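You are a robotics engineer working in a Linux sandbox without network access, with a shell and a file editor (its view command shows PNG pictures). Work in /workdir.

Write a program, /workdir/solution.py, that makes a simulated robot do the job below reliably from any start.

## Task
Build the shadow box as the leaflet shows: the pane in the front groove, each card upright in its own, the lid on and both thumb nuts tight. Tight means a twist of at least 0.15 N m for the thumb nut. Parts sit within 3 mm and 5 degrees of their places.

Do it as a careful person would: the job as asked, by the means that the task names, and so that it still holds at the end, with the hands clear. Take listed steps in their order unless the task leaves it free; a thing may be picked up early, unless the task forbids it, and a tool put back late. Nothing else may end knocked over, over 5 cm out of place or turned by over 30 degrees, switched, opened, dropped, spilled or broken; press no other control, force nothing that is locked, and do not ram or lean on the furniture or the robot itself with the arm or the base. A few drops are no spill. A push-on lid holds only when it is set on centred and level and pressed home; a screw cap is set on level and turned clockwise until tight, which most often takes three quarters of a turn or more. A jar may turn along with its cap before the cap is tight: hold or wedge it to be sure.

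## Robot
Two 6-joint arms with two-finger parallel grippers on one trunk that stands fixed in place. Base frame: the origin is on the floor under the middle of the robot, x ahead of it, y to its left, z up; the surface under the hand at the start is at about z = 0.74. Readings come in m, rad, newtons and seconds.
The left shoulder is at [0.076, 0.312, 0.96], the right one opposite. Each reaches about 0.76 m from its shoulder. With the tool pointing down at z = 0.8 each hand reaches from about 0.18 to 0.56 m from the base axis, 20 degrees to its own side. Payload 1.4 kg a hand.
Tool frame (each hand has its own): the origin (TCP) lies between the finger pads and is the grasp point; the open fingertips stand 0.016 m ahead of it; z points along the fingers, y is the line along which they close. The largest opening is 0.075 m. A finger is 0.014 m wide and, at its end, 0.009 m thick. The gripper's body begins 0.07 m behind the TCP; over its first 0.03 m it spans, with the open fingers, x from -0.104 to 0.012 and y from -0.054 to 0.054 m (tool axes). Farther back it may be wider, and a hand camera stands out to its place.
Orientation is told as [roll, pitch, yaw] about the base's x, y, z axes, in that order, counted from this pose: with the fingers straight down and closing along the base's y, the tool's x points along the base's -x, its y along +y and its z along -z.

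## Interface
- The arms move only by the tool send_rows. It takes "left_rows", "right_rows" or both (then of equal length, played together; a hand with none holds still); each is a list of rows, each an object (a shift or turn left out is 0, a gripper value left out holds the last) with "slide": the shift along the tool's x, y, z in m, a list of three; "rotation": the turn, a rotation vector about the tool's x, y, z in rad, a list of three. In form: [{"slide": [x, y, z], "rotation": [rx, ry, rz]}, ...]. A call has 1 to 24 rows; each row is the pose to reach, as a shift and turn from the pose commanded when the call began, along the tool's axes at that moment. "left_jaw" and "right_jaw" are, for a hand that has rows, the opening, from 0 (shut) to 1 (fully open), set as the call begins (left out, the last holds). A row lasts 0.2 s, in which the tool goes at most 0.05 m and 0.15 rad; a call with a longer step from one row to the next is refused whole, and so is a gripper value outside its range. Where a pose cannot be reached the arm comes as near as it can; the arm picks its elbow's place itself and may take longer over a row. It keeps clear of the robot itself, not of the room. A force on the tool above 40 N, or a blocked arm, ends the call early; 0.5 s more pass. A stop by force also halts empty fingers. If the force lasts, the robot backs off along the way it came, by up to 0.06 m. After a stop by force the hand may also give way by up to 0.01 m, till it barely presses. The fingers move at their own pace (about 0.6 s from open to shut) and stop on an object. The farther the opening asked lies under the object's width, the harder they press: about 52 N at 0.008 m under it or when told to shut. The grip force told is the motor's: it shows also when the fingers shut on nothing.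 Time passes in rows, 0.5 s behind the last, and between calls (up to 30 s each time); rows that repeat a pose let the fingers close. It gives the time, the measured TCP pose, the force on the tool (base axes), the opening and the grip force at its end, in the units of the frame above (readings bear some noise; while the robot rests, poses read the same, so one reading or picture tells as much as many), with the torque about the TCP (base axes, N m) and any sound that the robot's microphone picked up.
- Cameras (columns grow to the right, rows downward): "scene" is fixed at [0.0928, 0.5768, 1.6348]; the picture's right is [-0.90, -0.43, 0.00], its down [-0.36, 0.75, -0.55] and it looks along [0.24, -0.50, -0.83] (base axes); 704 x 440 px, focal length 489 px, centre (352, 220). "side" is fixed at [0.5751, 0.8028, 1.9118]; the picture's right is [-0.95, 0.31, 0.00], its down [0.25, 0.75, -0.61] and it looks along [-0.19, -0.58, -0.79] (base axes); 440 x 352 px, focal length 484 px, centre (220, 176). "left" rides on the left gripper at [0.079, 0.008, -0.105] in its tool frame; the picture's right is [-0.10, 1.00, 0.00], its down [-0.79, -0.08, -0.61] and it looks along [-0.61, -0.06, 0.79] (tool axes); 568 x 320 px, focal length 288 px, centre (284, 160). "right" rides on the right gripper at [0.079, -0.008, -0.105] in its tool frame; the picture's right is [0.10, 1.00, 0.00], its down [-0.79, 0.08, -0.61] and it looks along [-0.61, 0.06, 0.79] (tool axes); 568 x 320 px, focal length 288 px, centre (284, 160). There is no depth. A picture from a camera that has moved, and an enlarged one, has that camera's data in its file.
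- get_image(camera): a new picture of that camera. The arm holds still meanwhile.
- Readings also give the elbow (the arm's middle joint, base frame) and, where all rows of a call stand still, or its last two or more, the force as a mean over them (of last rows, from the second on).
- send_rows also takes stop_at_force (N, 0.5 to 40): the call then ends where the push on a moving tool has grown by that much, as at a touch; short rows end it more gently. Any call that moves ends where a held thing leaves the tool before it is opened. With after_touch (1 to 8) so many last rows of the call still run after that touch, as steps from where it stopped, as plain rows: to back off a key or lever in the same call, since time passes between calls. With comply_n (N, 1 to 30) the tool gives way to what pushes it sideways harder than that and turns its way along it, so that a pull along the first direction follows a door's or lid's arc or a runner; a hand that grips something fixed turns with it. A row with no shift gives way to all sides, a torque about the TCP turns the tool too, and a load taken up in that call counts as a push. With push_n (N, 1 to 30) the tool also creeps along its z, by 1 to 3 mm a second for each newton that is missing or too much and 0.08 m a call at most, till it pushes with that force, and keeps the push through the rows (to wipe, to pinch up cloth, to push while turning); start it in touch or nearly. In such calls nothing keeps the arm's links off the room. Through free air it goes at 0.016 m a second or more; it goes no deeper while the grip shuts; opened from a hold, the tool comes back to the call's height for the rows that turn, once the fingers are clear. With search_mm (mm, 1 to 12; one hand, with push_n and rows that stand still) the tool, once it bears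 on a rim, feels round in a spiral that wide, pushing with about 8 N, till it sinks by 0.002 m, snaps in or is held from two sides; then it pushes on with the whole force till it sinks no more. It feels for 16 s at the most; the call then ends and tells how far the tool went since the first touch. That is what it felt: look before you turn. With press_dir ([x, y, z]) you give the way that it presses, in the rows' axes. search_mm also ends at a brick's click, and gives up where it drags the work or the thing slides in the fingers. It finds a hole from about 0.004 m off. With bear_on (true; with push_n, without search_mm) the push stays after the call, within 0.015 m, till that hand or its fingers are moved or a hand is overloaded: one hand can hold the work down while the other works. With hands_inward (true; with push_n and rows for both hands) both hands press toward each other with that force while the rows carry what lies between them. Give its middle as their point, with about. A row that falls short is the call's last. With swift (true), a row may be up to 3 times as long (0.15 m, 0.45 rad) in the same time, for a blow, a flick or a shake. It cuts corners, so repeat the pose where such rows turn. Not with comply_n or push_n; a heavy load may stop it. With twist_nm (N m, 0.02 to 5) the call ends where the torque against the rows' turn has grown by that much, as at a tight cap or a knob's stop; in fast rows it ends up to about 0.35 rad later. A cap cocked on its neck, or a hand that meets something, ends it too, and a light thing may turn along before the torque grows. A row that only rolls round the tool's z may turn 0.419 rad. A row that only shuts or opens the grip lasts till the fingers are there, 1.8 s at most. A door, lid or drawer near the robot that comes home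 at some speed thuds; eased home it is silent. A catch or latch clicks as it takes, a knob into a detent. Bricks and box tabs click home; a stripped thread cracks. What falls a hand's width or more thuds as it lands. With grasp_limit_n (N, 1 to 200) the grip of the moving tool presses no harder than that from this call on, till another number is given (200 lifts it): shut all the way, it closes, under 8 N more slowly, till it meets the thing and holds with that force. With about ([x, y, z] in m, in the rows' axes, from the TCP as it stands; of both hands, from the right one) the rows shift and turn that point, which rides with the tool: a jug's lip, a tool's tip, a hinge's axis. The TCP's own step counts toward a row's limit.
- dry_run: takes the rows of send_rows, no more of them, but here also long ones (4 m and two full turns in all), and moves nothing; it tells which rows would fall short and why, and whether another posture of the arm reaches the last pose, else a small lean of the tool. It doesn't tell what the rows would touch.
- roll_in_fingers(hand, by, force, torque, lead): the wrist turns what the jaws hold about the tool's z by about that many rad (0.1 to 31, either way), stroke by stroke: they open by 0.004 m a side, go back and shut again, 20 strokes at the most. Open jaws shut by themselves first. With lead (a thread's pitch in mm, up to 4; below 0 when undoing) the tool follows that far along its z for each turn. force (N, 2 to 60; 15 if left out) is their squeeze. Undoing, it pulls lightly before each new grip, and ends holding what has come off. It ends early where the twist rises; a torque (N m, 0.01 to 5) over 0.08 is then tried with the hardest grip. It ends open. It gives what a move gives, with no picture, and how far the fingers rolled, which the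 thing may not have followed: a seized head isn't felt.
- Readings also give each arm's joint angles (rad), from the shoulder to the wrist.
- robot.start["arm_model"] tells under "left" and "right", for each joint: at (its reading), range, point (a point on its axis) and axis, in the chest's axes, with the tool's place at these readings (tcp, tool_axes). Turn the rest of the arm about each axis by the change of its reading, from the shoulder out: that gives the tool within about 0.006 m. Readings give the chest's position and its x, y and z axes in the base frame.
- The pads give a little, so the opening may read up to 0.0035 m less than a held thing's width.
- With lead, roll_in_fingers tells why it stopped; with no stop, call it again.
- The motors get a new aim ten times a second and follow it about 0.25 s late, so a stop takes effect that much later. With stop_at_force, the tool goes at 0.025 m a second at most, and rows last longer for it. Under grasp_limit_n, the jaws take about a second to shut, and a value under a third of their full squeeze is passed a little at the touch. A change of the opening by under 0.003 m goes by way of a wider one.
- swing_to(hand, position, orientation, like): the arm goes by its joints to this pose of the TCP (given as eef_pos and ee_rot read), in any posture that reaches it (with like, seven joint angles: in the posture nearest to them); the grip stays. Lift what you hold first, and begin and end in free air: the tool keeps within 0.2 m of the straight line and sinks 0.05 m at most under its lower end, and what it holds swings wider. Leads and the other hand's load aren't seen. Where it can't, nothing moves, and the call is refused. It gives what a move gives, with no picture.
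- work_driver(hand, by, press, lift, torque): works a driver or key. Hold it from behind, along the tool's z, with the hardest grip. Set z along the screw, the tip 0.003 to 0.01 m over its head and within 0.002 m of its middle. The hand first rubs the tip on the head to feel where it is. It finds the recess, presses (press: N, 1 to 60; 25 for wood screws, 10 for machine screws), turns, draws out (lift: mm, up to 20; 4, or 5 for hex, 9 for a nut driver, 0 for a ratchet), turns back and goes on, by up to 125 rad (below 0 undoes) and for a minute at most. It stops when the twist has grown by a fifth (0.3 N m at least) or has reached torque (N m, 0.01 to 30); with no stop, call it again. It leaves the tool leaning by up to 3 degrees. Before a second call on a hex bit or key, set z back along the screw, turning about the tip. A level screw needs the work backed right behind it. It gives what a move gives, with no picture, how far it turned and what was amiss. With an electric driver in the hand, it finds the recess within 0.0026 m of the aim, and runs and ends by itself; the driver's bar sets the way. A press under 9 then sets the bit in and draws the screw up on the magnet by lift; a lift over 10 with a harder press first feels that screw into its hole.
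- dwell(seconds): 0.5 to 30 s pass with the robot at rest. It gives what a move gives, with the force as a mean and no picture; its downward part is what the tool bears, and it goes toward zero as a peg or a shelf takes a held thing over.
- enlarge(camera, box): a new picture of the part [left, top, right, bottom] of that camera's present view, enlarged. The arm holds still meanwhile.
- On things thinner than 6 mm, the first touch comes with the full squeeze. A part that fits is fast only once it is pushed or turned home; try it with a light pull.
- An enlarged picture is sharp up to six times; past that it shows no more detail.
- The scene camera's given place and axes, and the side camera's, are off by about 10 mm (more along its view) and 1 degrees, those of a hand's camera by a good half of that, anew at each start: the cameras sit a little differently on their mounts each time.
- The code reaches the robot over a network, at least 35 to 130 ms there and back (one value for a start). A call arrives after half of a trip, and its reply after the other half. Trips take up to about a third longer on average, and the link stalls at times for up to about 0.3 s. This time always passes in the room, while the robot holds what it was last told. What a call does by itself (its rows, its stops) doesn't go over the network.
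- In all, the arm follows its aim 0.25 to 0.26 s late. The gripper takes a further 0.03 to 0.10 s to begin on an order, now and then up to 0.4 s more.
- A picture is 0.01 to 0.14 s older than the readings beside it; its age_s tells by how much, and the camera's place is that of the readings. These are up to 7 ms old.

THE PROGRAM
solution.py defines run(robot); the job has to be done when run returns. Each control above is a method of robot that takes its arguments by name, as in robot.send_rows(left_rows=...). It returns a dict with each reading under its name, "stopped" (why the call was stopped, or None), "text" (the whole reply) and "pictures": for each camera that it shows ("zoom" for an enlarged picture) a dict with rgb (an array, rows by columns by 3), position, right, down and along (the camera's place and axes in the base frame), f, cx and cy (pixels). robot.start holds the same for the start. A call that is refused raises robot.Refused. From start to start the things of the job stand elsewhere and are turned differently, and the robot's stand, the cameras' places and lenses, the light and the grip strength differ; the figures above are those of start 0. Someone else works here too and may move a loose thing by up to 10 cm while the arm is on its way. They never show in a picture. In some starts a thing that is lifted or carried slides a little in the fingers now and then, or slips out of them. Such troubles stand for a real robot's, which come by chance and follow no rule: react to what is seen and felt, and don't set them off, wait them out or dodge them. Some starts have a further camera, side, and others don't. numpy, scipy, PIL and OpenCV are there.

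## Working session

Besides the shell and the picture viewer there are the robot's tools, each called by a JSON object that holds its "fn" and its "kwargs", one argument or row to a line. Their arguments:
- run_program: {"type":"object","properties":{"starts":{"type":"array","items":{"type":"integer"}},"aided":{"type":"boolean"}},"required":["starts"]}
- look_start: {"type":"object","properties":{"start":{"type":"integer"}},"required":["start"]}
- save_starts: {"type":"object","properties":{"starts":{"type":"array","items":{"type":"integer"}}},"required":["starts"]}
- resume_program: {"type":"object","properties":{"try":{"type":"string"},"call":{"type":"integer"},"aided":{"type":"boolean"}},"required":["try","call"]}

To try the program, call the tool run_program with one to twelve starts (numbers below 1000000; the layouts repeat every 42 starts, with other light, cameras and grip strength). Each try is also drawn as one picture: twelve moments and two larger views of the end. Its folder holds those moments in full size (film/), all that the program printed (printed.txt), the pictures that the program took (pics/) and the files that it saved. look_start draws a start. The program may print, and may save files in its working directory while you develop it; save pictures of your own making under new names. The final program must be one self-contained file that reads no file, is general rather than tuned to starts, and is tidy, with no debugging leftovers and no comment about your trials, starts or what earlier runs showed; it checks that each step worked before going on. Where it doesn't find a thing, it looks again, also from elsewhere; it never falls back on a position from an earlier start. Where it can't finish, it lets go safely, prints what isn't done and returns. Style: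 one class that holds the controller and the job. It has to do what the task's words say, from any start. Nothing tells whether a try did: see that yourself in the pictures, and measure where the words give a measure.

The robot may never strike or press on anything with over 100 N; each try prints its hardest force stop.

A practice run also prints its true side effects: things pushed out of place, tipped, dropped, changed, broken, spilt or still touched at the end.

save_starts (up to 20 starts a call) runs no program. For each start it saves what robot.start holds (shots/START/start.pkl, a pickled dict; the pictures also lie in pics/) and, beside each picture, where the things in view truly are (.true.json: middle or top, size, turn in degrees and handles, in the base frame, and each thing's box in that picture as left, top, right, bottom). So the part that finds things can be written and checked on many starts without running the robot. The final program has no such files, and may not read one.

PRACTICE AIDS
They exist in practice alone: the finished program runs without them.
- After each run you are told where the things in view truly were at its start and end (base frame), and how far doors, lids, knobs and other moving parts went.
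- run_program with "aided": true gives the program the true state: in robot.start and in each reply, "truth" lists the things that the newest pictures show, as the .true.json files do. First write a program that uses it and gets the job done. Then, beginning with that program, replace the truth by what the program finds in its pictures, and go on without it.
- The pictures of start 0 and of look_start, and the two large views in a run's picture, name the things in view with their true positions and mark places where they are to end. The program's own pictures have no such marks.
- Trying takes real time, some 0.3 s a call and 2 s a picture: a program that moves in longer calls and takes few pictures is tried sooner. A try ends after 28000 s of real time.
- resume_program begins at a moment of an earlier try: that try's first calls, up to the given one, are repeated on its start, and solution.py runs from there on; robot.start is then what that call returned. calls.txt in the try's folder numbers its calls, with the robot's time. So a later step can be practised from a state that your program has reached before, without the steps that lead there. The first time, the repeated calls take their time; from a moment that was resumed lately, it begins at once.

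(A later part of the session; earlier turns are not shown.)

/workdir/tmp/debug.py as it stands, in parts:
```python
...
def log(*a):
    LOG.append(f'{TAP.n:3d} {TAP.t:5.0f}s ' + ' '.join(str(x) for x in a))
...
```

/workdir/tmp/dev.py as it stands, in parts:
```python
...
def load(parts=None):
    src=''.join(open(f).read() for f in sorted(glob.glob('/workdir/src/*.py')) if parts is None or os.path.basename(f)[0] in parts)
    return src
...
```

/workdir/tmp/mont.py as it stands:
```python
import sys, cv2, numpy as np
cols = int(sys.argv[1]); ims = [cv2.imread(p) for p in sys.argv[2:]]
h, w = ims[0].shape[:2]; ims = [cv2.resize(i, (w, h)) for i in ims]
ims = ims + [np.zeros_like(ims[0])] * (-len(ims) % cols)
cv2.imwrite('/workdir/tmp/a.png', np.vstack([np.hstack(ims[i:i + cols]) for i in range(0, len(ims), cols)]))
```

{"fn": "run_program", "kwargs": {
  "starts": [423,433,436],
  "aided": true
}}

```text
start 423: the program ran to its end; ended at 1535 s after 1653 calls; force stops 0; side effects: sb nut is still touched; picture: runs/051_start423/film.png
truly, at the start (base frame, m): box frame middle [0.556, -0.142, 0.808], turned -8.0 degrees; front pane middle [0.412, -0.344, 0.796], turned -106.0 degrees; snow card middle [0.488, 0.086, 0.796], turned -86.0 degrees; fir card middle [0.458, -0.357, 0.796], turned -106.0 degrees; village card middle [0.44, 0.083, 0.796], turned -86.0 degrees; hill card middle [0.504, -0.371, 0.796], turned -106.0 degrees; mountain card middle [0.536, 0.09, 0.796], turned -86.0 degrees; sky card middle [0.55, -0.384, 0.796], turned -106.0 degrees; backing card middle [0.584, 0.093, 0.796], turned -86.0 degrees; frame lid middle [0.339, 0.089, 0.753], turned -91.0 degrees; thumb nut middle [0.372, -0.177, 0.747], turned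 91.0 degrees; thumb nut middle [0.349, -0.293, 0.747], turned 100.0 degrees; ribbon reel middle [0.385, 0.455, 0.749], turned -80.0 degrees; red mailer right inner wall middle [0.393, 0.585, 0.741], turned to -0.0 degrees (shut 90.0, open 0.0); card holder middle [0.481, -0.364, 0.754], turned -106.0 degrees; red mailer right wall top middle [0.393, 0.615, 0.741], turned to -0.0 degrees (shut 90.0, open 0.0)
truly, at the end (base frame, m): box frame middle [0.337, -0.079, 0.808], turned 0.0 degrees; front pane middle [0.406, -0.358, 0.796], turned -104.0 degrees; snow card middle [0.487, 0.078, 0.796], turned -63.0 degrees; fir card middle [0.455, -0.358, 0.796], turned -104.0 degrees; village card middle [0.446, 0.054, 0.796], turned -63.0 degrees; hill card middle [0.501, -0.369, 0.796], turned -104.0 degrees; mountain card middle [0.531, 0.098, 0.796], turned -63.0 degrees; sky card middle [0.548, -0.381, 0.796], turned -104.0 degrees; backing card middle [0.575, 0.118, 0.796], turned -63.0 degrees; frame lid middle [0.337, -0.079, 0.872], turned -180.0 degrees; thumb nut middle [0.285, -0.083, 0.915], turned -108.0 degrees; thumb nut middle [0.349, -0.293, 0.747], turned 100.0 degrees; card holder middle [0.509, 0.089, 0.754], turned -63.0 degrees; card holder middle [0.478, -0.364, 0.754], turned -104.0 degrees; shadow box leaflet middle [0.817, -0.131, 0.873], turned -93.0 degrees
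truly, parts that move: red mailer right inner wall turns from 90 (shut) to 0 (open) degrees: -0 at the start, -0 to -0 on the way, -0 at the end; red mailer right wall top turns from 90 (shut) to 0 (open) degrees: -0 at the start, -0 to -0 on the way, -0 at the end

start 433: the program ran to its end; ended at 616 s after 540 calls; force stops 0; side effects: sb nut is still touched; picture: runs/051_start433/film.png
truly, at the start (base frame, m): box frame middle [0.381, -0.111, 0.808], turned -9.0 degrees; front pane middle [0.359, -0.337, 0.796], turned -101.0 degrees; snow card middle [0.418, 0.146, 0.796], turned -78.0 degrees; fir card middle [0.406, -0.346, 0.796], turned -101.0 degrees; village card middle [0.371, 0.136, 0.796], turned -78.0 degrees; hill card middle [0.453, -0.355, 0.796], turned -101.0 degrees; mountain card middle [0.465, 0.157, 0.796], turned -78.0 degrees; sky card middle [0.5, -0.364, 0.796], turned -101.0 degrees; backing card middle [0.512, 0.167, 0.796], turned -78.0 degrees; frame lid middle [0.232, 0.092, 0.753], turned -96.0 degrees; thumb nut middle [0.25, -0.146, 0.747], turned 98.0 degrees; thumb nut middle [0.225, -0.343, 0.747], turned -148.0 degrees; ribbon reel middle [0.285, 0.455, 0.749], turned -80.0 degrees; red mailer right inner wall middle [0.293, 0.585, 0.741], turned to -0.0 degrees (shut 90.0, open 0.0); red mailer right wall top middle [0.293, 0.615, 0.741], turned to -0.0 degrees (shut 90.0, open 0.0); red mailer right outer wall middle [0.293, 0.646, 0.741], turned to -0.0 degrees (shut 90.0, open 0.0)
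truly, at the end (base frame, m): box frame middle [0.347, -0.072, 0.808], turned -29.0 degrees; front pane middle [0.359, -0.337, 0.796], turned -101.0 degrees; snow card middle [0.418, 0.146, 0.796], turned -78.0 degrees; fir card middle [0.406, -0.346, 0.796], turned -101.0 degrees; village card middle [0.371, 0.136, 0.796], turned -78.0 degrees; hill card middle [0.453, -0.355, 0.796], turned -101.0 degrees; mountain card middle [0.465, 0.157, 0.796], turned -78.0 degrees; sky card middle [0.5, -0.364, 0.796], turned -101.0 degrees; backing card middle [0.512, 0.167, 0.796], turned -78.0 degrees; frame lid middle [0.348, -0.073, 0.872], turned -29.0 degrees; thumb nut middle [0.275, -0.039, 0.91], turned -71.0 degrees; thumb nut middle [0.225, -0.343, 0.747], turned -148.0 degrees; card holder middle [0.442, 0.152, 0.754], turned -78.0 degrees; ribbon reel middle [0.285, 0.455, 0.749], turned -80.0 degrees; card holder middle [0.43, -0.35, 0.754], turned -101.0 degrees; red mailer right inner wall middle [0.293, 0.585, 0.741], turned to -0.0 degrees (shut 90.0, open 0.0)
truly, parts that move: red mailer right inner wall turns from 90 (shut) to 0 (open) degrees: -0 at the start, -0 to -0 on the way, -0 at the end; red mailer right wall top turns from 90 (shut) to 0 (open) degrees: -0 at the start, -0 to -0 on the way, -0 at the end; red mailer right outer wall turns from 90 (shut) to 0 (open) degrees: -0 at the start, -0 to -0 on the way, -0 at the end

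start 436: the program ran to its end; ended at 657 s after 671 calls; force stops 0; side effects: sb nut is still touched; picture: runs/051_start436/film.png
truly, at the start (base frame, m): box frame middle [0.294, -0.062, 0.808], turned 164.0 degrees; front pane middle [0.342, -0.267, 0.796], turned -119.0 degrees; snow card middle [0.449, 0.21, 0.796], turned -126.0 degrees; fir card middle [0.384, -0.29, 0.796], turned -119.0 degrees; village card middle [0.41, 0.238, 0.796], turned -126.0 degrees; hill card middle [0.426, -0.314, 0.796], turned -119.0 degrees; mountain card middle [0.488, 0.182, 0.796], turned -126.0 degrees; sky card middle [0.468, -0.337, 0.796], turned -119.0 degrees; backing card middle [0.527, 0.154, 0.796], turned -126.0 degrees; frame lid middle [0.278, 0.138, 0.753], turned -98.0 degrees; thumb nut middle [0.231, -0.211, 0.747], turned 86.0 degrees; thumb nut middle [0.21, -0.331, 0.747], turned 153.0 degrees; ribbon reel middle [0.285, 0.505, 0.749], turned -80.0 degrees; red mailer right inner wall middle [0.293, 0.635, 0.741], turned to -0.0 degrees (shut 90.0, open 0.0); card holder middle [0.405, -0.302, 0.754], turned -119.0 degrees; red mailer right wall top middle [0.293, 0.665, 0.741], turned to -0.0 degrees (shut 90.0, open 0.0)
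truly, at the end (base frame, m): box frame middle [0.329, -0.074, 0.808], turned 163.0 degrees; front pane middle [0.342, -0.267, 0.796], turned -119.0 degrees; snow card middle [0.449, 0.21, 0.796], turned -126.0 degrees; fir card middle [0.384, -0.29, 0.796], turned -119.0 degrees; village card middle [0.41, 0.238, 0.796], turned -126.0 degrees; hill card middle [0.426, -0.314, 0.796], turned -119.0 degrees; mountain card middle [0.488, 0.182, 0.796], turned -126.0 degrees; sky card middle [0.468, -0.337, 0.796], turned -119.0 degrees; backing card middle [0.527, 0.154, 0.796], turned -126.0 degrees; frame lid middle [0.329, -0.075, 0.872], turned -17.0 degrees; thumb nut middle [0.403, -0.098, 0.907], turned -120.0 degrees; thumb nut middle [0.21, -0.331, 0.747], turned 153.0 degrees; card holder middle [0.405, -0.302, 0.754], turned -119.0 degrees; card holder middle [0.469, 0.196, 0.754], turned -126.0 degrees; shadow box leaflet middle [0.697, -0.145, 0.873], turned -97.0 degrees; ribbon reel middle [0.285, 0.505, 0.749], turned -80.0 degrees
truly, parts that move: red mailer right inner wall turns from 90 (shut) to 0 (open) degrees: -0 at the start, -0 to -0 on the way, -0 at the end; red mailer right wall top turns from 90 (shut) to 0 (open) degrees: -0 at the start, -0 to -0 on the way, -0 at the end
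```

```bash
cd /workdir; for s in 423 433 436; do echo == $s; python - <<E
import re,numpy as np
out=[];prev=None
for l in open('runs/051_start$s/log.txt'):
    if 'BIAS' in l or 'ENGAGED' in l or 'STUCK' in l: print(' '.join(out)); out=[]; print(l.strip())
    if 'ALIGN False' in l: out.append('F')
    if 'ALIGN True' in l:
        v=[np.array(x.split(),float) for x in re.findall(r'\[([^\]]*)\]',l)]
        if len(v)==4 and v[3][2]<10: out.append(f'(b{v[2][0]:.1f},{v[2][1]:.1f},{v[2][2]:.1f} t{v[3][0]:.1f},{v[3][1]:.1f},{v[3][2]:.0f})')
E
done
```

```text
== 423

165   284s BIAS 20
(b-0.1,-0.1,11.9 t-2.8,-1.0,9) (b0.8,1.0,12.0 t-1.9,-0.7,9) (b2.4,1.5,9.2 t0.0,0.0,6) (b2.6,1.6,8.9 t0.0,0.0,6) (b-1.2,4.9,12.7 t-4.4,3.0,9) (b-5.5,2.1,12.7 t-8.7,0.3,9) (b-2.3,-0.3,12.1 t-4.8,-1.4,9) (b-1.8,-0.9,13.0 t-4.4,-2.4,9) (b0.2,-1.9,12.6 t-2.8,-3.9,9) (b-0.7,-0.8,12.6 t-3.5,-2.0,9) (b-1.3,0.4,9.6 t2.0,0.6,9) (b0.6,0.4,9.5 t4.0,0.7,9) (b-1.4,1.9,9.6 t2.0,1.6,9) (b-2.7,2.3,9.8 t-0.1,2.6,9) (b-3.3,0.3,6.9 t-0.0,-0.4,6) (b-3.0,0.1,9.9 t1.0,1.0,9) (b-1.2,-1.8,9.7 t2.0,-1.0,9) (b-1.3,0.9,11.2 t2.0,2.0,9) (b-2.4,0.9,9.7 t1.0,2.0,9) (b-0.7,3.0,10.3 t3.0,4.0,9) (b-3.4,-1.1,7.7 t0.0,1.0,6) (b-2.7,-1.0,8.0 t1.0,0.0,7) (b-2.7,-0.0,11.0 t1.0,1.0,9) (b-0.9,-1.6,10.5 t3.0,0.0,9) (b-2.0,1.3,9.6 t2.0,2.0,9) (b1.6,0.3,9.6 t5.0,1.0,9) (b-0.0,2.9,9.8 t3.0,4.0,9) (b-3.3,1.7,9.9 t0.0,3.0,9) (b-2.5,-2.0,9.3 t1.0,-1.0,9) (b0.8,-1.8,9.7 t4.0,-1.0,9) (b-0.4,1.1,9.3 t3.0,2.0,9) (b0.8,0.7,9.1 t4.0,2.0,9) (b-1.0,-1.1,9.4 t2.0,0.0,9) (b-1.2,-1.8,9.4 t2.0,0.0,9) (b1.3,-0.2,9.8 t5.0,1.0,9) (b1.7,0.7,9.6 t5.0,2.0,9) (b0.6,2.4,9.7 t4.0,3.0,9) (b-2.8,2.1,9.9 t1.0,3.0,9) (b-2.9,-0.9,8.9 t0.0,0.0,8) (b-0.6,-1.8,9.9 t3.0,-1.0,9)
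626   679s STUCK the first nut does not go into its place

627   680s BIAS 140
(b1.6,-0.9,9.0 t0.0,1.0,9) (b-0.1,3.2,9.7 t-1.0,5.0,9) (b-2.3,2.9,9.5 t-3.0,5.0,9) (b-1.5,-1.2,9.7 t-3.0,1.0,9) (b0.2,-1.6,9.7 t-1.0,0.0,9) (b0.5,0.9,10.2 t0.0,3.0,9) (b2.1,0.5,10.0 t1.0,2.0,9) (b-0.8,2.9,10.2 t-2.0,5.0,9) (b-4.2,3.2,10.1 t-5.0,5.0,9) (b-1.8,-1.2,10.0 t-3.0,1.0,9) (b1.2,-1.6,8.7 t0.0,0.0,8) (b-0.3,0.4,9.2 t-2.0,3.0,9) (b1.8,0.6,9.5 t1.0,3.0,9) (b-0.8,3.3,9.3 t-2.0,5.0,9) (b-2.1,2.2,9.3 t-3.0,4.0,9) (b-1.9,-1.6,9.5 t-3.0,1.0,9) (b0.2,-2.9,9.2 t-1.0,0.0,9) (b-0.4,0.2,9.8 t-2.0,3.0,9) (b1.1,0.5,9.7 t0.0,3.0,9) (b0.2,2.1,9.4 t-2.0,5.0,9) (b-2.3,0.9,9.7 t-4.0,4.0,9) (b-3.3,0.1,9.8 t-5.0,3.0,9) (b-0.6,0.2,9.1 t-2.0,3.0,9) (b0.7,0.9,10.0 t0.0,4.0,9) (b-0.3,3.4,9.6 t-2.0,6.0,9) (b-2.0,1.0,10.0 t-3.0,4.0,9) (b-2.6,-1.1,9.6 t-4.0,2.0,9) (b1.7,-2.5,8.2 t0.0,1.0,8) (b-1.5,0.0,8.7 t-3.0,4.0,9) (b2.9,-0.2,8.5 t1.0,4.0,9) (b-0.1,2.5,8.8 t-2.0,6.0,9) (b-2.5,1.7,9.1 t-4.0,5.0,9) (b-2.3,-1.6,8.3 t-5.0,3.0,9) (b-0.6,-2.0,8.4 t-3.0,2.0,9)
1134  1109s STUCK the first nut does not go into its place

1135  1110s BIAS 260
(b0.8,0.6,9.8 t1.0,-1.0,9) (b0.4,1.5,7.6 t0.0,1.0,8) (b-3.1,2.1,9.8 t-3.0,1.0,9) (b-2.7,-1.4,9.7 t-2.0,-3.0,9) (b-0.6,-1.5,10.3 t0.0,-3.0,9) (b-0.4,-0.7,8.9 t-1.0,-1.0,9) (b1.2,-0.5,9.1 t1.0,-1.0,9) (b-0.0,3.9,9.3 t0.0,3.0,9) (b-3.3,1.3,9.5 t-3.0,0.0,9) (b-2.5,-1.2,9.8 t-2.0,-3.0,9) (b-1.2,-1.8,9.5 t-1.0,-3.0,9) (b0.6,0.3,8.5 t0.0,-1.0,9) (b1.6,-0.3,8.7 t1.0,-1.0,9) (b0.1,1.9,8.0 t0.0,1.0,8) (b-1.5,-1.2,9.8 t-1.0,-2.0,9) (b0.4,-2.4,8.9 t0.0,-3.0,9) (b0.4,0.4,10.2 t0.0,-1.0,9) (b1.3,0.2,9.7 t1.0,-1.0,9) (b-2.4,2.6,9.8 t-2.0,1.0,9) (b-1.6,-1.7,9.7 t-1.0,-3.0,9) (b-1.2,-1.6,9.5 t-1.0,-2.0,9) (b-0.2,-1.2,9.8 t0.0,0.0,6) (b-0.2,-0.9,10.6 t0.0,0.4,7) (b0.7,0.8,12.9 t1.0,2.4,9) (b0.6,2.2,12.7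 t1.0,3.4,9) (b-2.5,4.8,11.6 t-2.1,5.4,9) (b-1.8,4.3,11.8 t-1.1,5.4,9) (b-0.3,0.2,11.4 t-0.0,1.4,9) (b-4.4,4.7,11.4 t-4.1,5.3,9) (b0.4,-1.7,7.0 t0.0,0.0,6) (b0.2,-1.5,9.6 t0.0,0.0,6) (b0.1,-1.5,9.2 t0.0,0.0,6)
1652  1534s STUCK the first nut does not go into its place
== 433

93   193s BIAS 20
(b-2.6,0.7,6.4 t0.1,0.2,6) (b1.8,-0.2,9.6 t4.0,-1.0,9) (b1.2,2.3,9.5 t3.3,1.7,9) (b-2.6,0.8,6.5 t0.1,0.2,6)
140   242s ENGAGED

141   244s BIAS 140
(b-0.2,-0.7,8.9 t1.6,-2.6,9) (b3.5,0.2,5.3 t2.9,-0.8,9)
174   284s ENGAGED

175   287s BIAS 260
(b0.1,-0.9,9.1 t-2.0,-3.2,9) (b1.5,2.6,6.3 t0.1,0.2,6) (b1.9,2.4,7.8 t0.1,0.2,8) (b0.2,1.6,9.1 t-1.8,-1.0,9) (b-2.1,1.5,9.2 t-4.0,-0.8,9) (b-2.2,-1.1,9.0 t-3.3,-3.6,9) (b-0.1,-1.8,9.2 t-1.6,-4.6,9) (b-0.7,1.5,9.4 t-0.0,4.9,9) (b2.5,1.1,9.5 t2.9,4.3,9) (b-2.1,1.7,9.5 t-1.0,5.1,9) (b-2.3,-1.5,10.1 t-1.6,2.1,9) (b-0.3,0.6,8.4 t-0.2,3.9,9) (b2.7,-0.3,8.4 t2.7,3.3,9) (b1.2,2.6,8.6 t1.1,5.7,9) (b-2.1,-1.5,8.9 t-1.6,2.1,9) (b1.0,0.2,8.7 t1.7,3.5,9) (b3.2,3.9,7.4 t4.8,9.0,5) (b4.2,3.6,15.3 t4.8,9.0,8) (b1.4,2.3,9.3 t3.9,9.2,6) (b1.7,3.4,7.5 t3.9,9.2,5) (b1.1,3.5,9.2 t2.9,9.4,6) (b-2.2,4.8,8.1 t-0.1,10.0,5) (b-2.6,4.4,10.7 t-1.0,10.2,8) (b0.5,-1.4,11.1 t2.7,3.3,9) (b-0.5,0.5,9.4 t-0.4,2.9,9) (b3.6,0.7,6.7 t2.9,4.3,9)
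539   613s ENGAGED
== 436

75   142s BIAS 20
(b3.3,1.5,8.7 t2.0,0.8,9) (b1.8,2.7,8.8 t0.0,2.0,9) (b-0.5,1.9,8.9 t-2.0,1.1,9) (b-1.6,-0.8,9.2 t-2.2,-0.9,9) (b0.4,-2.0,8.8 t-1.3,-3.0,9) (b1.7,1.2,6.1 t0.9,-0.1,6) (b1.7,1.1,6.3 t0.3,0.3,6)
185   252s ENGAGED

186   254s BIAS 140
(b-1.6,-0.4,9.4 t0.6,-2.1,9) (b3.0,-0.8,9.5 t5.6,-2.1,9) (b0.9,2.7,9.5 t2.7,1.9,9) (b-2.6,1.5,6.4 t-0.4,-0.0,6)
238   298s ENGAGED

239   300s BIAS 260
(b0.8,0.2,9.6 t-2.1,-1.6,9) (b0.9,-0.4,9.4 t-1.6,-2.5,9) (b1.4,3.6,9.4 t-1.7,2.0,9) (b-2.5,1.1,9.4 t-4.8,-0.8,9) (b-2.5,-1.0,9.5 t-5.2,-2.1,9) (b-0.8,-1.7,9.4 t-3.4,-3.4,9) (b0.5,0.6,9.6 t-0.6,3.6,9) (b2.7,1.4,9.5 t2.3,4.5,9) (b0.5,2.9,9.5 t-0.2,5.8,9) (b-0.8,2.0,9.8 t-1.2,5.5,9) (b-2.1,-0.8,9.6 t-3.1,1.8,9) (b1.3,-1.5,9.5 t1.0,2.0,9) (b0.9,0.5,9.6 t0.4,3.9,9) (b1.9,-0.2,9.5 t0.7,2.9,9) (b1.2,2.7,9.6 t0.8,6.1,9) (b-1.9,0.5,9.6 t-2.5,3.0,9) (b-0.2,-1.4,9.4 t-0.9,1.4,9) (b2.4,-1.5,9.5 t2.2,1.3,9) (b-0.7,-1.3,9.7 t-0.4,1.6,9) (b0.8,0.2,9.5 t0.7,3.6,9) (b1.7,2.4,9.6 t1.8,5.5,9) (b-0.5,1.9,9.7 t-0.3,4.6,9) (b-1.1,-1.5,9.6 t-0.4,1.6,9) (b1.4,-1.5,9.6 t1.6,1.5,9) (b1.0,1.2,9.5 t0.4,3.9,9) (b2.9,1.5,9.7 t2.3,4.5,9) (b0.5,3.5,9.6 t0.5,7.1,9) (b-2.2,2.4,9.5 t-3.1,4.9,9) (b-1.5,-1.4,9.4 t-1.9,1.1,9) (b0.5,-3.0,6.3 t-0.4,-0.5,6)
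670   654s ENGAGED
```

```bash
cd /workdir; grep -B4 "believed \[3.5 0.2 5.3\]\|believed \[3.6 0.7 6.7\]" runs/051_start433/log.txt | cut -c1-200; grep -B4 "believed \[2.4 1.5 9.2\]\|believed \[-0.2 -1.2 9.8\]" runs/051_start423/log.txt | cut -c1-200
```

```text
174   284s   find box [173] share 0.65 n 389 [-0.3 -2.2 -3.6][-0.0 -0.4 -0.1] 0.4s
174   284s   find box [174] share 0.53 n 50 [3.4 -0.2 -0.3][-0.2 -0.0 -0.0] 0.2s
174   284s   find right [174, 173] share 0.39 n 45 [-1.6 0.2 1.8][-0.0 1.1 0.1] 0.1s
174   284s   find right [174, 173] share 0.43 n 43 [-4.0 0.1 0.9][-0.0 23.3 0.0] 0.8s
174   284s   ALIGN True [3.4 0.4 5.4][1.1 1.2 -0.0] mid believed [3.5 0.2 5.3] true [2.9 -0.8 9.0] tilt 2
--
537   613s     slide r [-0.3 1.1 -7.3] left [-1.6 -1.6 3.3][-0.1 -0.2 0.0] F [-0.6 0.5 3.3] w 23.1
539   613s   find box [538] share 0.71 n 452 [-3.2 0.3 -4.5][0.2 -0.1 0.3] 0.4s
539   613s   find box [539] share 0.52 n 53 [-0.6 2.4 -0.4][0.1 -0.0 0.0] 0.2s
539   613s   find right [539, 538] share 0.49 n 45 [0.1 0.1 0.1][-0.1 -1.8 0.0] 0.1s
539   613s   ALIGN True [3.7 0.5 6.7][-1.4 -1.0 -0.1] mid believed [3.6 0.7 6.7] true [2.9 4.3 9.0] tilt 2
193   318s     slide r [0.2 -0.9 -9.9] left [-2.9 -1.9 3.7][0.0 -0.5 0.4] F [-0.4 3.0 7.0] w 24.5
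195   318s   find box [194] share 0.61 n 333 [-0.5 -1.3 -3.8][-0.9 -0.3 -0.3] 0.3s
195   318s   find box [195] share 0.71 n 109 [-2.6 -1.6 -1.0][0.1 -0.1 -0.3] 0.1s
195   318s   find right [195, 194] share 0.73 n 61 [0.5 0.0 -0.2][0.0 -0.2 0.0] 0.2s
195   318s   ALIGN True [2.4 1.5 9.2][0.5 0.0 0.6] mid believed [2.4 1.5 9.2] true [0.0 0.0 6.0] tilt 0
--
1584  1480s     slide r [0.6 -0.3 -10.6] left [-3.6 0.4 4.3][-0.3 -0.7 0.2] F [-1.3 4.4 6.9] w 23.0
1586  1480s   find box [1585] share 0.64 n 338 [-0.7 1.5 -2.0][-0.2 -0.0 -0.1] 0.3s
1586  1480s   find box [1586] share 0.69 n 108 [1.0 1.5 -1.2][0.2 0.0 -0.2] 0.1s
1586  1480s   find right [1586, 1585] share 0.63 n 46 [0.1 -0.0 0.0][0.0 -0.4 -0.0] 0.2s
1586  1480s   ALIGN True [-0.3 -1.2 9.8][0.3 0.3 0.5] mid believed [-0.2 -1.2 9.8] true [0.0 0.0 6.0] tilt 0
```

```bash
cd /workdir; ls runs/051_start433/pics | sed -n 1,6p; python tmp/mont.py 2 runs/051_start433/f173_right.jpg runs/051_start433/f174_right.jpg runs/051_start423/f194_right.jpg runs/051_start423/f195_right.jpg runs/051_start423/f194_box.jpg runs/051_start423/f195_box.jpg
```

```text
000_left.json
000_left.png
000_right.json
000_right.png
000_scene.json
000_scene.png
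```

View /workdir/tmp/a.png

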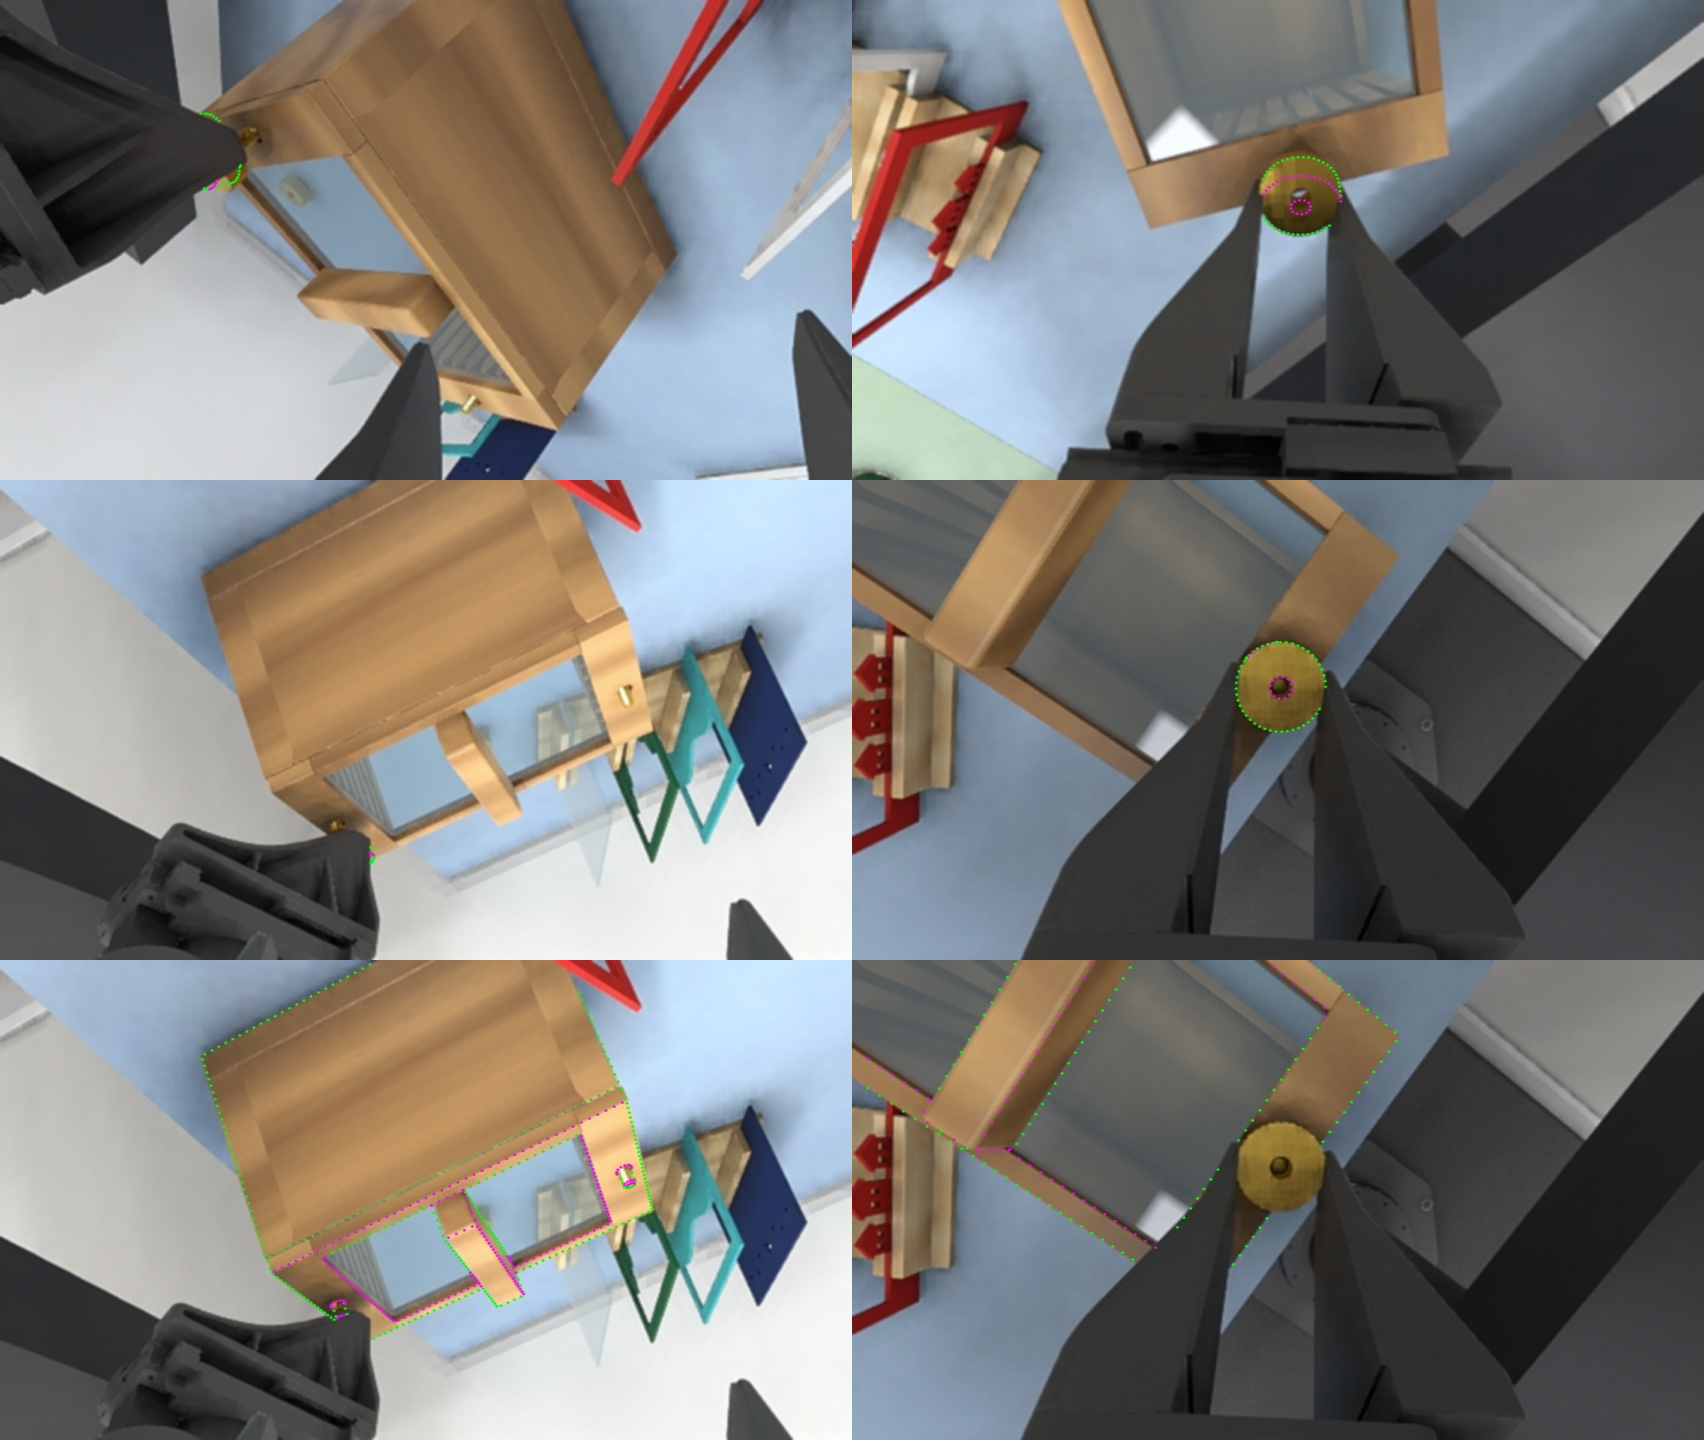

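```bash
cd /workdir; cat > tmp/nutn.py <<'E'
import re, glob, sys, numpy as np
np.set_printoptions(precision=1, suppress=True)
R=[]
for run in sys.argv[1:]:
    for f in sorted(glob.glob(f'runs/{run}_start*/log.txt')):
        name=None; per={}
        for l in open(f):
            m=re.search(r'==  before (\w+)',l)
            if m: name=m[1]
            m=re.search(r'find (left|right) \[.*share (\S+) n (\d+)',l)
            if m: n=(int(m[3]),float(m[2]),m[1][0])
            m=re.search(r'GRASP \w+ nut \w+ .*tilt (\S+)',l)
            if m: tilt=m[1]
            if name in('first','second') and 'ALIGN True' in l:
                v=[np.array(x.split(),float) for x in re.findall(r'\[([^\]]*)\]',l)]
                if len(v)==4 and v[3][2]<17:
                    e=v[2]-v[3]; per.setdefault((name,n[2],tilt),[]).append((n[0],n[1],np.hypot(*e[:2]),abs(e[2])))
        for k,v in per.items(): R.append((*np.median(v,0)[:2],np.mean(v,0)[2],np.max(v,0)[3],f[5:-8],*k))
R.sort()
for r in R[:14]: print('%.0f %.2f xy %.1f z %.1f'%r[:4],*r[4:])
A=np.array([r[:4] for r in R])
for a,b in((0,55),(55,70),(70,90),(90,110),(110,300)):
    k=(A[:,0]>=a)&(A[:,0]<b); print(a,b,k.sum(),'xy',A[k,2].mean().round(1),A[k,2].max().round(1),'z',A[k,3].mean().round(1),A[k,3].max().round(1))
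E
python tmp/nutn.py 036 037 038 039 040 041 049
```

```text
36 0.44 xy 0.8 z 2.6 038_start64 first r 17
50 0.48 xy 1.2 z 3.4 038_start269 first r 10
50 0.57 xy 1.0 z 0.7 040_start319 second r 17
51 0.41 xy 2.3 z 6.9 049_start433 first r 10
57 0.57 xy 0.6 z 0.2 041_start339 first r 17
59 0.43 xy 0.9 z 0.2 041_start347 first l 10
60 0.62 xy 0.8 z 3.0 049_start423 first r 23
62 0.63 xy 0.7 z 0.5 040_start316 second r 23
65 0.64 xy 0.9 z 0.7 049_start446 first l -0
65 0.64 xy 1.0 z 0.7 049_start430 second r -0
67 0.51 xy 1.9 z 0.9 049_start438 second r 10
68 0.55 xy 0.9 z 2.1 040_start306 first r -0
68 0.66 xy 1.5 z 0.8 041_start345 first r -0
70 0.55 xy 1.7 z 0.8 049_start451 second r 10
0 55 4 xy 1.3 2.3 z 3.4 6.9
55 70 10 xy 1.1 1.9 z 1.0 3.0
70 90 25 xy 1.1 1.7 z 0.8 2.7
90 110 31 xy 1.0 2.2 z 0.6 1.4
110 300 5 xy 1.5 2.1 z 0.7 0.9
```

```bash
cd /workdir; cat > tmp/nute.py <<'E'
import re,sys,pickle,numpy as np
from types import SimpleNamespace
for d in sys.argv[1:]:
    calls=pickle.load(open(f'runs/{d}/dump.pkl','rb'))[1]
    pos={c[0]:c[3] for c in calls if 'right_eef_pos' in c[3]}
    hand='right'; out=[]; nut=False
    for l in open(f'runs/{d}/log.txt'):
        m=re.search(r'GRASP (\w+ nut) (\w+)',l)
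        if m: hand=m[2]; nut=True
        if nut and 'travel '+hand[0] in l and out: print(' '.join(out)); out=[]
        if nut and 'ALIGN True' in l:
            v=[np.array(x.split(),float) for x in re.findall(r'\[([^\]]*)\]',l)]
            n=int(l.split()[0]); r=pos[max(k for k in pos if k<=n)]
            if len(v)==4 and v[3][2]<10: out.append(f"[t{v[3][2]:.0f} v{v[2][2]:.1f} e{1e3*r[hand+'_eef_pos'][2]-880:.1f}]")
    print(' '.join(out)); print()
E
python tmp/nute.py 051_start423 051_start433 051_start436
```

```text
[t9 v11.9 e25.1] [t9 v12.0 e26.2] [t6 v9.2 e22.1] [t6 v8.9 e23.2] [t9 v12.7 e24.7] [t9 v12.7 e25.7] [t9 v12.1 e25.8] [t9 v13.0 e24.6] [t9 v12.6 e25.7] [t9 v12.6 e25.5]
[t9 v9.6 e13.0] [t9 v9.5 e12.7] [t9 v9.6 e13.1] [t9 v9.8 e14.1] [t6 v6.9 e10.7] [t9 v9.9 e14.3] [t9 v9.7 e12.9]
[t9 v11.2 e12.7] [t9 v9.7 e13.6] [t9 v10.3 e13.2] [t6 v7.7 e10.6] [t7 v8.0 e12.2] [t9 v11.0 e12.3] [t9 v10.5 e13.1]
[t9 v9.6 e13.3] [t9 v9.6 e13.0] [t9 v9.8 e13.3] [t9 v9.9 e13.4] [t9 v9.3 e13.1] [t9 v9.7 e13.3]
[t9 v9.3 e13.3] [t9 v9.1 e13.3] [t9 v9.4 e13.3] [t9 v9.4 e14.3]
[t9 v9.8 e14.0] [t9 v9.6 e13.1] [t9 v9.7 e13.1] [t9 v9.9 e13.1] [t8 v8.9 e12.5] [t9 v9.9 e13.1]
[t9 v9.0 e12.6] [t9 v9.7 e13.1] [t9 v9.5 e12.8] [t9 v9.7 e12.9] [t9 v9.7 e12.5]
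[t9 v10.2 e13.7] [t9 v10.0 e12.8] [t9 v10.2 e12.7] [t9 v10.1 e12.6] [t9 v10.0 e12.6] [t8 v8.7 e12.5]
[t9 v9.2 e12.6] [t9 v9.5 e12.8] [t9 v9.3 e13.3] [t9 v9.3 e12.9] [t9 v9.5 e13.6] [t9 v9.2 e13.6]
[t9 v9.8 e14.0] [t9 v9.7 e12.8] [t9 v9.4 e13.5] [t9 v9.7 e13.2] [t9 v9.8 e13.0]
[t9 v9.1 e12.6] [t9 v10.0 e12.6] [t9 v9.6 e13.0] [t9 v10.0 e12.6] [t9 v9.6 e13.1] [t8 v8.2 e12.1]
[t9 v8.7 e13.1] [t9 v8.5 e13.1] [t9 v8.8 e12.9] [t9 v9.1 e12.8] [t9 v8.3 e12.9] [t9 v8.4 e12.8]
[t9 v9.8 e12.8] [t8 v7.6 e11.8] [t9 v9.8 e12.6] [t9 v9.7 e12.5] [t9 v10.3 e13.7]
[t9 v8.9 e12.6] [t9 v9.1 e12.9] [t9 v9.3 e12.9] [t9 v9.5 e12.5] [t9 v9.8 e13.2] [t9 v9.5 e12.5]
[t9 v8.5 e12.2] [t9 v8.7 e12.8] [t8 v8.0 e12.4] [t9 v9.8 e13.9] [t9 v8.9 e12.9]
[t9 v10.2 e12.8] [t9 v9.7 e12.8]
[t9 v9.8 e12.7] [t9 v9.7 e12.5] [t9 v9.5 e12.7]
[t6 v9.8 e22.7] [t7 v10.6 e24.3] [t9 v12.9 e26.4] [t9 v12.7 e24.9] [t9 v11.6 e24.6] [t9 v11.8 e26.1] [t9 v11.4 e26.2] [t9 v11.4 e24.9] [t6 v7.0 e23.1] [t6 v9.6 e23.8] [t6 v9.2 e22.1]

[t6 v6.4 e7.6] [t9 v9.6 e10.6] [t9 v9.5 e10.1] [t6 v6.5 e7.4]
[t9 v8.9 e20.4] [t9 v5.3 e20.8]
[t9 v9.1 e10.0] [t6 v6.3 e7.3] [t8 v7.8 e9.8] [t9 v9.1 e10.0] [t9 v9.2 e10.1] [t9 v9.0 e10.1] [t9 v9.2 e9.5]
[t9 v9.4 e21.2] [t9 v9.5 e20.4] [t9 v9.5 e21.2] [t9 v10.1 e20.7]
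[t9 v8.4 e20.2] [t9 v8.4 e20.8] [t9 v8.6 e20.2] [t9 v8.9 e20.0] [t9 v8.7 e20.5]
[t5 v7.4 e16.8] [t8 v15.3 e20.3] [t6 v9.3 e18.2] [t5 v7.5 e16.2] [t6 v9.2 e19.1] [t5 v8.1 e17.2] [t8 v10.7 e20.7] [t9 v11.1 e21.5]
[t9 v9.4 e19.8] [t9 v6.7 e20.9]

[t9 v8.7 e16.7] [t9 v8.8 e16.6] [t9 v8.9 e17.3] [t9 v9.2 e17.5] [t9 v8.8 e16.8]
[t6 v6.1 e14.2] [t6 v6.3 e15.7]
[t9 v9.4 e16.5] [t9 v9.5 e18.0] [t9 v9.5 e17.4] [t6 v6.4 e14.2]
[t9 v9.6 e17.5] [t9 v9.4 e17.3] [t9 v9.4 e16.9] [t9 v9.4 e16.9] [t9 v9.5 e17.8] [t9 v9.4 e17.6]
[t9 v9.6 e17.8] [t9 v9.5 e17.6] [t9 v9.5 e17.5] [t9 v9.8 e18.3] [t9 v9.6 e17.8] [t9 v9.5 e17.5]
[t9 v9.6 e17.4] [t9 v9.5 e17.6] [t9 v9.6 e17.4] [t9 v9.6 e17.6] [t9 v9.4 e16.7] [t9 v9.5 e17.5]
[t9 v9.7 e17.6] [t9 v9.5 e16.7] [t9 v9.6 e16.6] [t9 v9.7 e17.3] [t9 v9.6 e17.4] [t9 v9.6 e17.8]
[t9 v9.5 e17.5] [t9 v9.7 e17.4] [t9 v9.6 e17.5] [t9 v9.5 e17.3] [t9 v9.4 e16.9] [t6 v6.3 e14.1]
```

```bash
cd /workdir; python - <<'E'
import re,glob,numpy as np
from collections import Counter
C=Counter()
for f in sum((glob.glob(f'runs/{r}_start*/log.txt') for r in '036 037 038 039 040 041 049 051'.split()),[]):
    nut=False; last=None; stop=False; prev=None
    for l in open(f):
        if re.search(r'GRASP \w+ nut',l): nut=True
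        if not nut: continue
        if 'force on the tool changed' in l: stop=True
        if 'ALIGN True' in l:
            v=[np.array(x.split(),float) for x in re.findall(r'\[([^\]]*)\]',l)]
            if len(v)==4:
                if last is not None and prev is not None and abs(prev+last-3)<.8:
                    C[(v[3][2],stop)]+=1
                    if v[3][2]>9: print(f,l[:140])
                prev=v[0][2]
            last=None; stop=False
        m=re.search(r'slide \w \[(\S+) (\S+) (\S+)\]',l)
        if m: last=float(m[3])
print(sorted(C.items()))
E
```

```text
runs/040_start306/log.txt 401   632s   ALIGN True [-1.2 -0.5 12.1][-0.4 1.0 -0.1] mid believed [-1.0 -0.5 12.1] true [-0.2 -1.2 10.0] tilt 2

runs/051_start433/log.txt 282   387s   ALIGN True [-1.0 4.1 10.6][8.8 5.6 0.4] mid believed [-0.3 3.0 10.5] true [0.3 6.8 10.0] tilt 9

runs/051_start433/log.txt 314   413s   ALIGN True [0.3 -1.6 11.5][0.5 0.5 0.4] mid believed [0.4 -1.7 11.5] true [0.6 2.7 10.0] tilt 11

runs/051_start433/log.txt 375   469s   ALIGN True [-2.4 2.0 9.6][-0.2 -0.2 0.4] mid believed [-2.4 2.0 9.6] true [-2.0 5.3 10.0] tilt 0

runs/051_start433/log.txt 429   520s   ALIGN True [-1.6 0.7 12.3][0.7 1.3 0.3] mid believed [-1.4 0.6 12.3] true [0.3 6.8 10.0] tilt 6

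runs/051_start433/log.txt 484   562s   ALIGN True [-2.4 0.6 11.8][1.9 1.8 0.2] mid believed [-2.2 0.3 11.8] true [0.2 5.9 10.0] tilt 5

runs/051_start436/log.txt  88   163s   ALIGN True [0.5 -0.8 9.6][0.2 0.3 0.0] mid believed [0.5 -0.8 9.6] true [-0.2 -1.0 10.0] tilt 0

runs/051_start436/log.txt 185   252s   ALIGN True [1.5 0.8 6.5][0.4 0.6 -0.0] mid believed [1.5 0.8 6.5] true [1.6 -0.5 11.0] tilt 2

runs/051_start423/log.txt 512   583s   ALIGN True [-0.6 2.6 9.4][0.5 0.0 0.3] mid believed [-0.6 2.5 9.4] true [3.0 4.0 10.0] tilt 0

runs/051_start423/log.txt 523   592s   ALIGN True [-3.1 1.7 11.5][1.1 0.9 -0.1] mid believed [-3.0 1.6 11.5] true [1.0 3.0 11.0] tilt 1

runs/051_start423/log.txt 642   697s   ALIGN True [-0.9 0.4 10.6][0.6 0.3 0.1] mid believed [-0.9 0.3 10.6] true [-2.0 3.0 10.0] tilt 1

runs/051_start423/log.txt 954   960s   ALIGN True [-1.3 -2.3 10.0][0.8 1.1 -0.1] mid believed [-1.1 -2.4 10.0] true [-3.0 1.0 10.0] tilt 1

runs/051_start423/log.txt 1157  1131s   ALIGN True [-0.1 -0.2 9.6][0.2 0.4 0.2] mid believed [-0.1 -0.3 9.6] true [0.0 -1.0 10.0] tilt 1

runs/051_start423/log.txt 1365  1293s   ALIGN True [-2.1 0.4 9.5][0.3 0.3 -0.1] mid believed [-2.0 0.3 9.5] true [-2.0 -1.0 10.0] tilt 1

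runs/051_start423/log.txt 1435  1349s   ALIGN True [0.7 2.1 10.5][0.2 0.3 0.0] mid believed [0.8 2.1 10.5] true [0.0 1.0 10.0] tilt 1

runs/051_start423/log.txt 1448  1359s   ALIGN True [-1.3 2.3 10.1][0.8 -0.1 -0.1] mid believed [-1.3 2.2 10.1] true [-1.0 1.0 10.0] tilt 1

runs/051_start423/log.txt 1460  1367s   ALIGN True [-2.9 -0.5 10.6][0.6 0.3 -0.2] mid believed [-2.9 -0.6 10.6] true [-3.0 -1.0 10.0] tilt 1

runs/051_start423/log.txt 1477  1380s   ALIGN True [1.6 -3.9 11.0][0.4 0.0 0.1] mid believed [1.6 -3.9 11.0] true [1.0 -5.0 10.0] tilt 1

runs/051_start423/log.txt 1494  1400s   ALIGN True [-0.6 0.1 10.5][0.2 0.3 -0.1] mid believed [-0.6 0.1 10.5] true [-1.0 -1.0 10.0] tilt 1

runs/051_start423/log.txt 1506  1409s   ALIGN True [1.4 0.4 10.1][0.4 -0.2 0.3] mid believed [1.4 0.3 10.1] true [1.0 0.0 10.0] tilt 1

runs/051_start423/log.txt 1521  1421s   ALIGN True [0.4 2.0 10.0][0.0 0.4 0.0] mid believed [0.5 2.0 10.0] true [1.0 1.0 10.0] tilt 1

[((np.float64(5.0), False), 3), ((np.float64(6.0), False), 65), ((np.float64(6.0), True), 2), ((np.float64(7.0), False), 1), ((np.float64(8.0), False), 6), ((np.float64(8.0), True), 1), ((np.float64(9.0), False), 109), ((np.float64(9.0), True), 58), ((np.float64(10.0), False), 7), ((np.float64(10.0), True), 12), ((np.float64(11.0), False), 1), ((np.float64(11.0), True), 1)]
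```

```bash
cd /workdir; python tmp/nute.py $(cd runs; grep -l "first touch" 03[6-9]_*/log.txt 04[019]_*/log.txt | cut -d/ -f1) | grep "\] \["; grep -B12 "believed \[1.5 0.8 6.5\]" runs/051_start436/log.txt | cut -c1-170;  python tmp/mont.py 2 runs/051_start436/f184_right.jpg runs/051_start436/f185_right.jpg
```

```text
[t9 v9.4 e16.3] [t9 v9.0 e16.3]
[t9 v9.2 e16.8] [t7 v7.3 e14.0]
[t9 v8.8 e16.4] [t9 v8.9 e17.1]
[t9 v9.8 e16.1] [t6 v6.8 e10.5]
[t9 v8.5 e21.1] [t6 v5.2 e17.2]
[t9 v9.7 e16.2] [t6 v6.3 e11.5]
[t9 v9.5 e19.5] [t6 v6.7 e14.9]
[t9 v9.5 e18.5] [t6 v6.6 e12.3]
[t9 v10.0 e26.5] [t6 v9.0 e23.0]
[t8 v7.6 e17.0] [t6 v6.2 e10.8]
[t9 v10.0 e17.9] [t6 v6.4 e14.3]
[t9 v9.2 e18.7] [t6 v6.3 e16.1]
[t9 v9.8 e15.7] [t6 v7.1 e12.2]
[t6 v7.3 e17.1] [t6 v8.7 e14.3]
177   247s     slide r [-1.4 -2.2 4.6] left [1.7 1.4 -4.7][0.1 0.1 0.0] F [-1.2 0.1 -11.1] w 22.9
178   248s     slide r [-0.8 -2.1 4.7] left [2.1 2.1 -2.8][-0.3 0.3 0.0] F [-0.8 -0.4 -12.5] w 23.0
179   248s     slide r [-1.5 -2.6 2.8] left [1.2 1.9 -1.1][-0.5 0.4 -0.1] F [2.4 3.9 -10.2] w 23.3
180   249s     slide r [-1.5 -1.7 1.1] left [1.3 1.7 -0.7][-0.4 0.4 -0.1] F [-1.6 -0.5 -11.8] w 23.3
182   249s   find box [181] share 0.66 n 647 [-4.9 -1.2 -0.6][0.9 2.7 1.9] 0.3s
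182   249s   find box [182] share 0.51 n 278 [-2.0 0.6 2.9][0.1 1.7 1.6] 0.3s
182   249s   find right [182, 181] share 0.68 n 92 [-0.8 0.0 0.8][0.1 1.9 -0.0] 0.1s
182   249s   ALIGN True [1.7 1.2 6.4][0.7 -0.8 -1.6] mid believed [1.6 1.1 6.4] true [2.5 -1.6 11.0] tilt 2
183   252s     slide r [-0.8 0.9 -3.5] left [-0.2 1.3 3.1][-0.3 -0.0 -0.1] F [3.5 1.7 -4.7] w 22.8
185   252s   find box [184] share 0.67 n 655 [-1.0 -0.1 -3.9][0.8 0.7 0.4] 0.3s
185   252s   find box [185] share 0.49 n 272 [1.7 0.9 -0.1][0.1 -0.1 -0.2] 0.2s
185   252s   find right [185, 184] share 0.69 n 93 [0.1 -0.0 -0.1][0.0 0.6 0.0] 0.1s
185   252s   ALIGN True [1.5 0.8 6.5][0.4 0.6 -0.0] mid believed [1.5 0.8 6.5] true [1.6 -0.5 11.0] tilt 2
```

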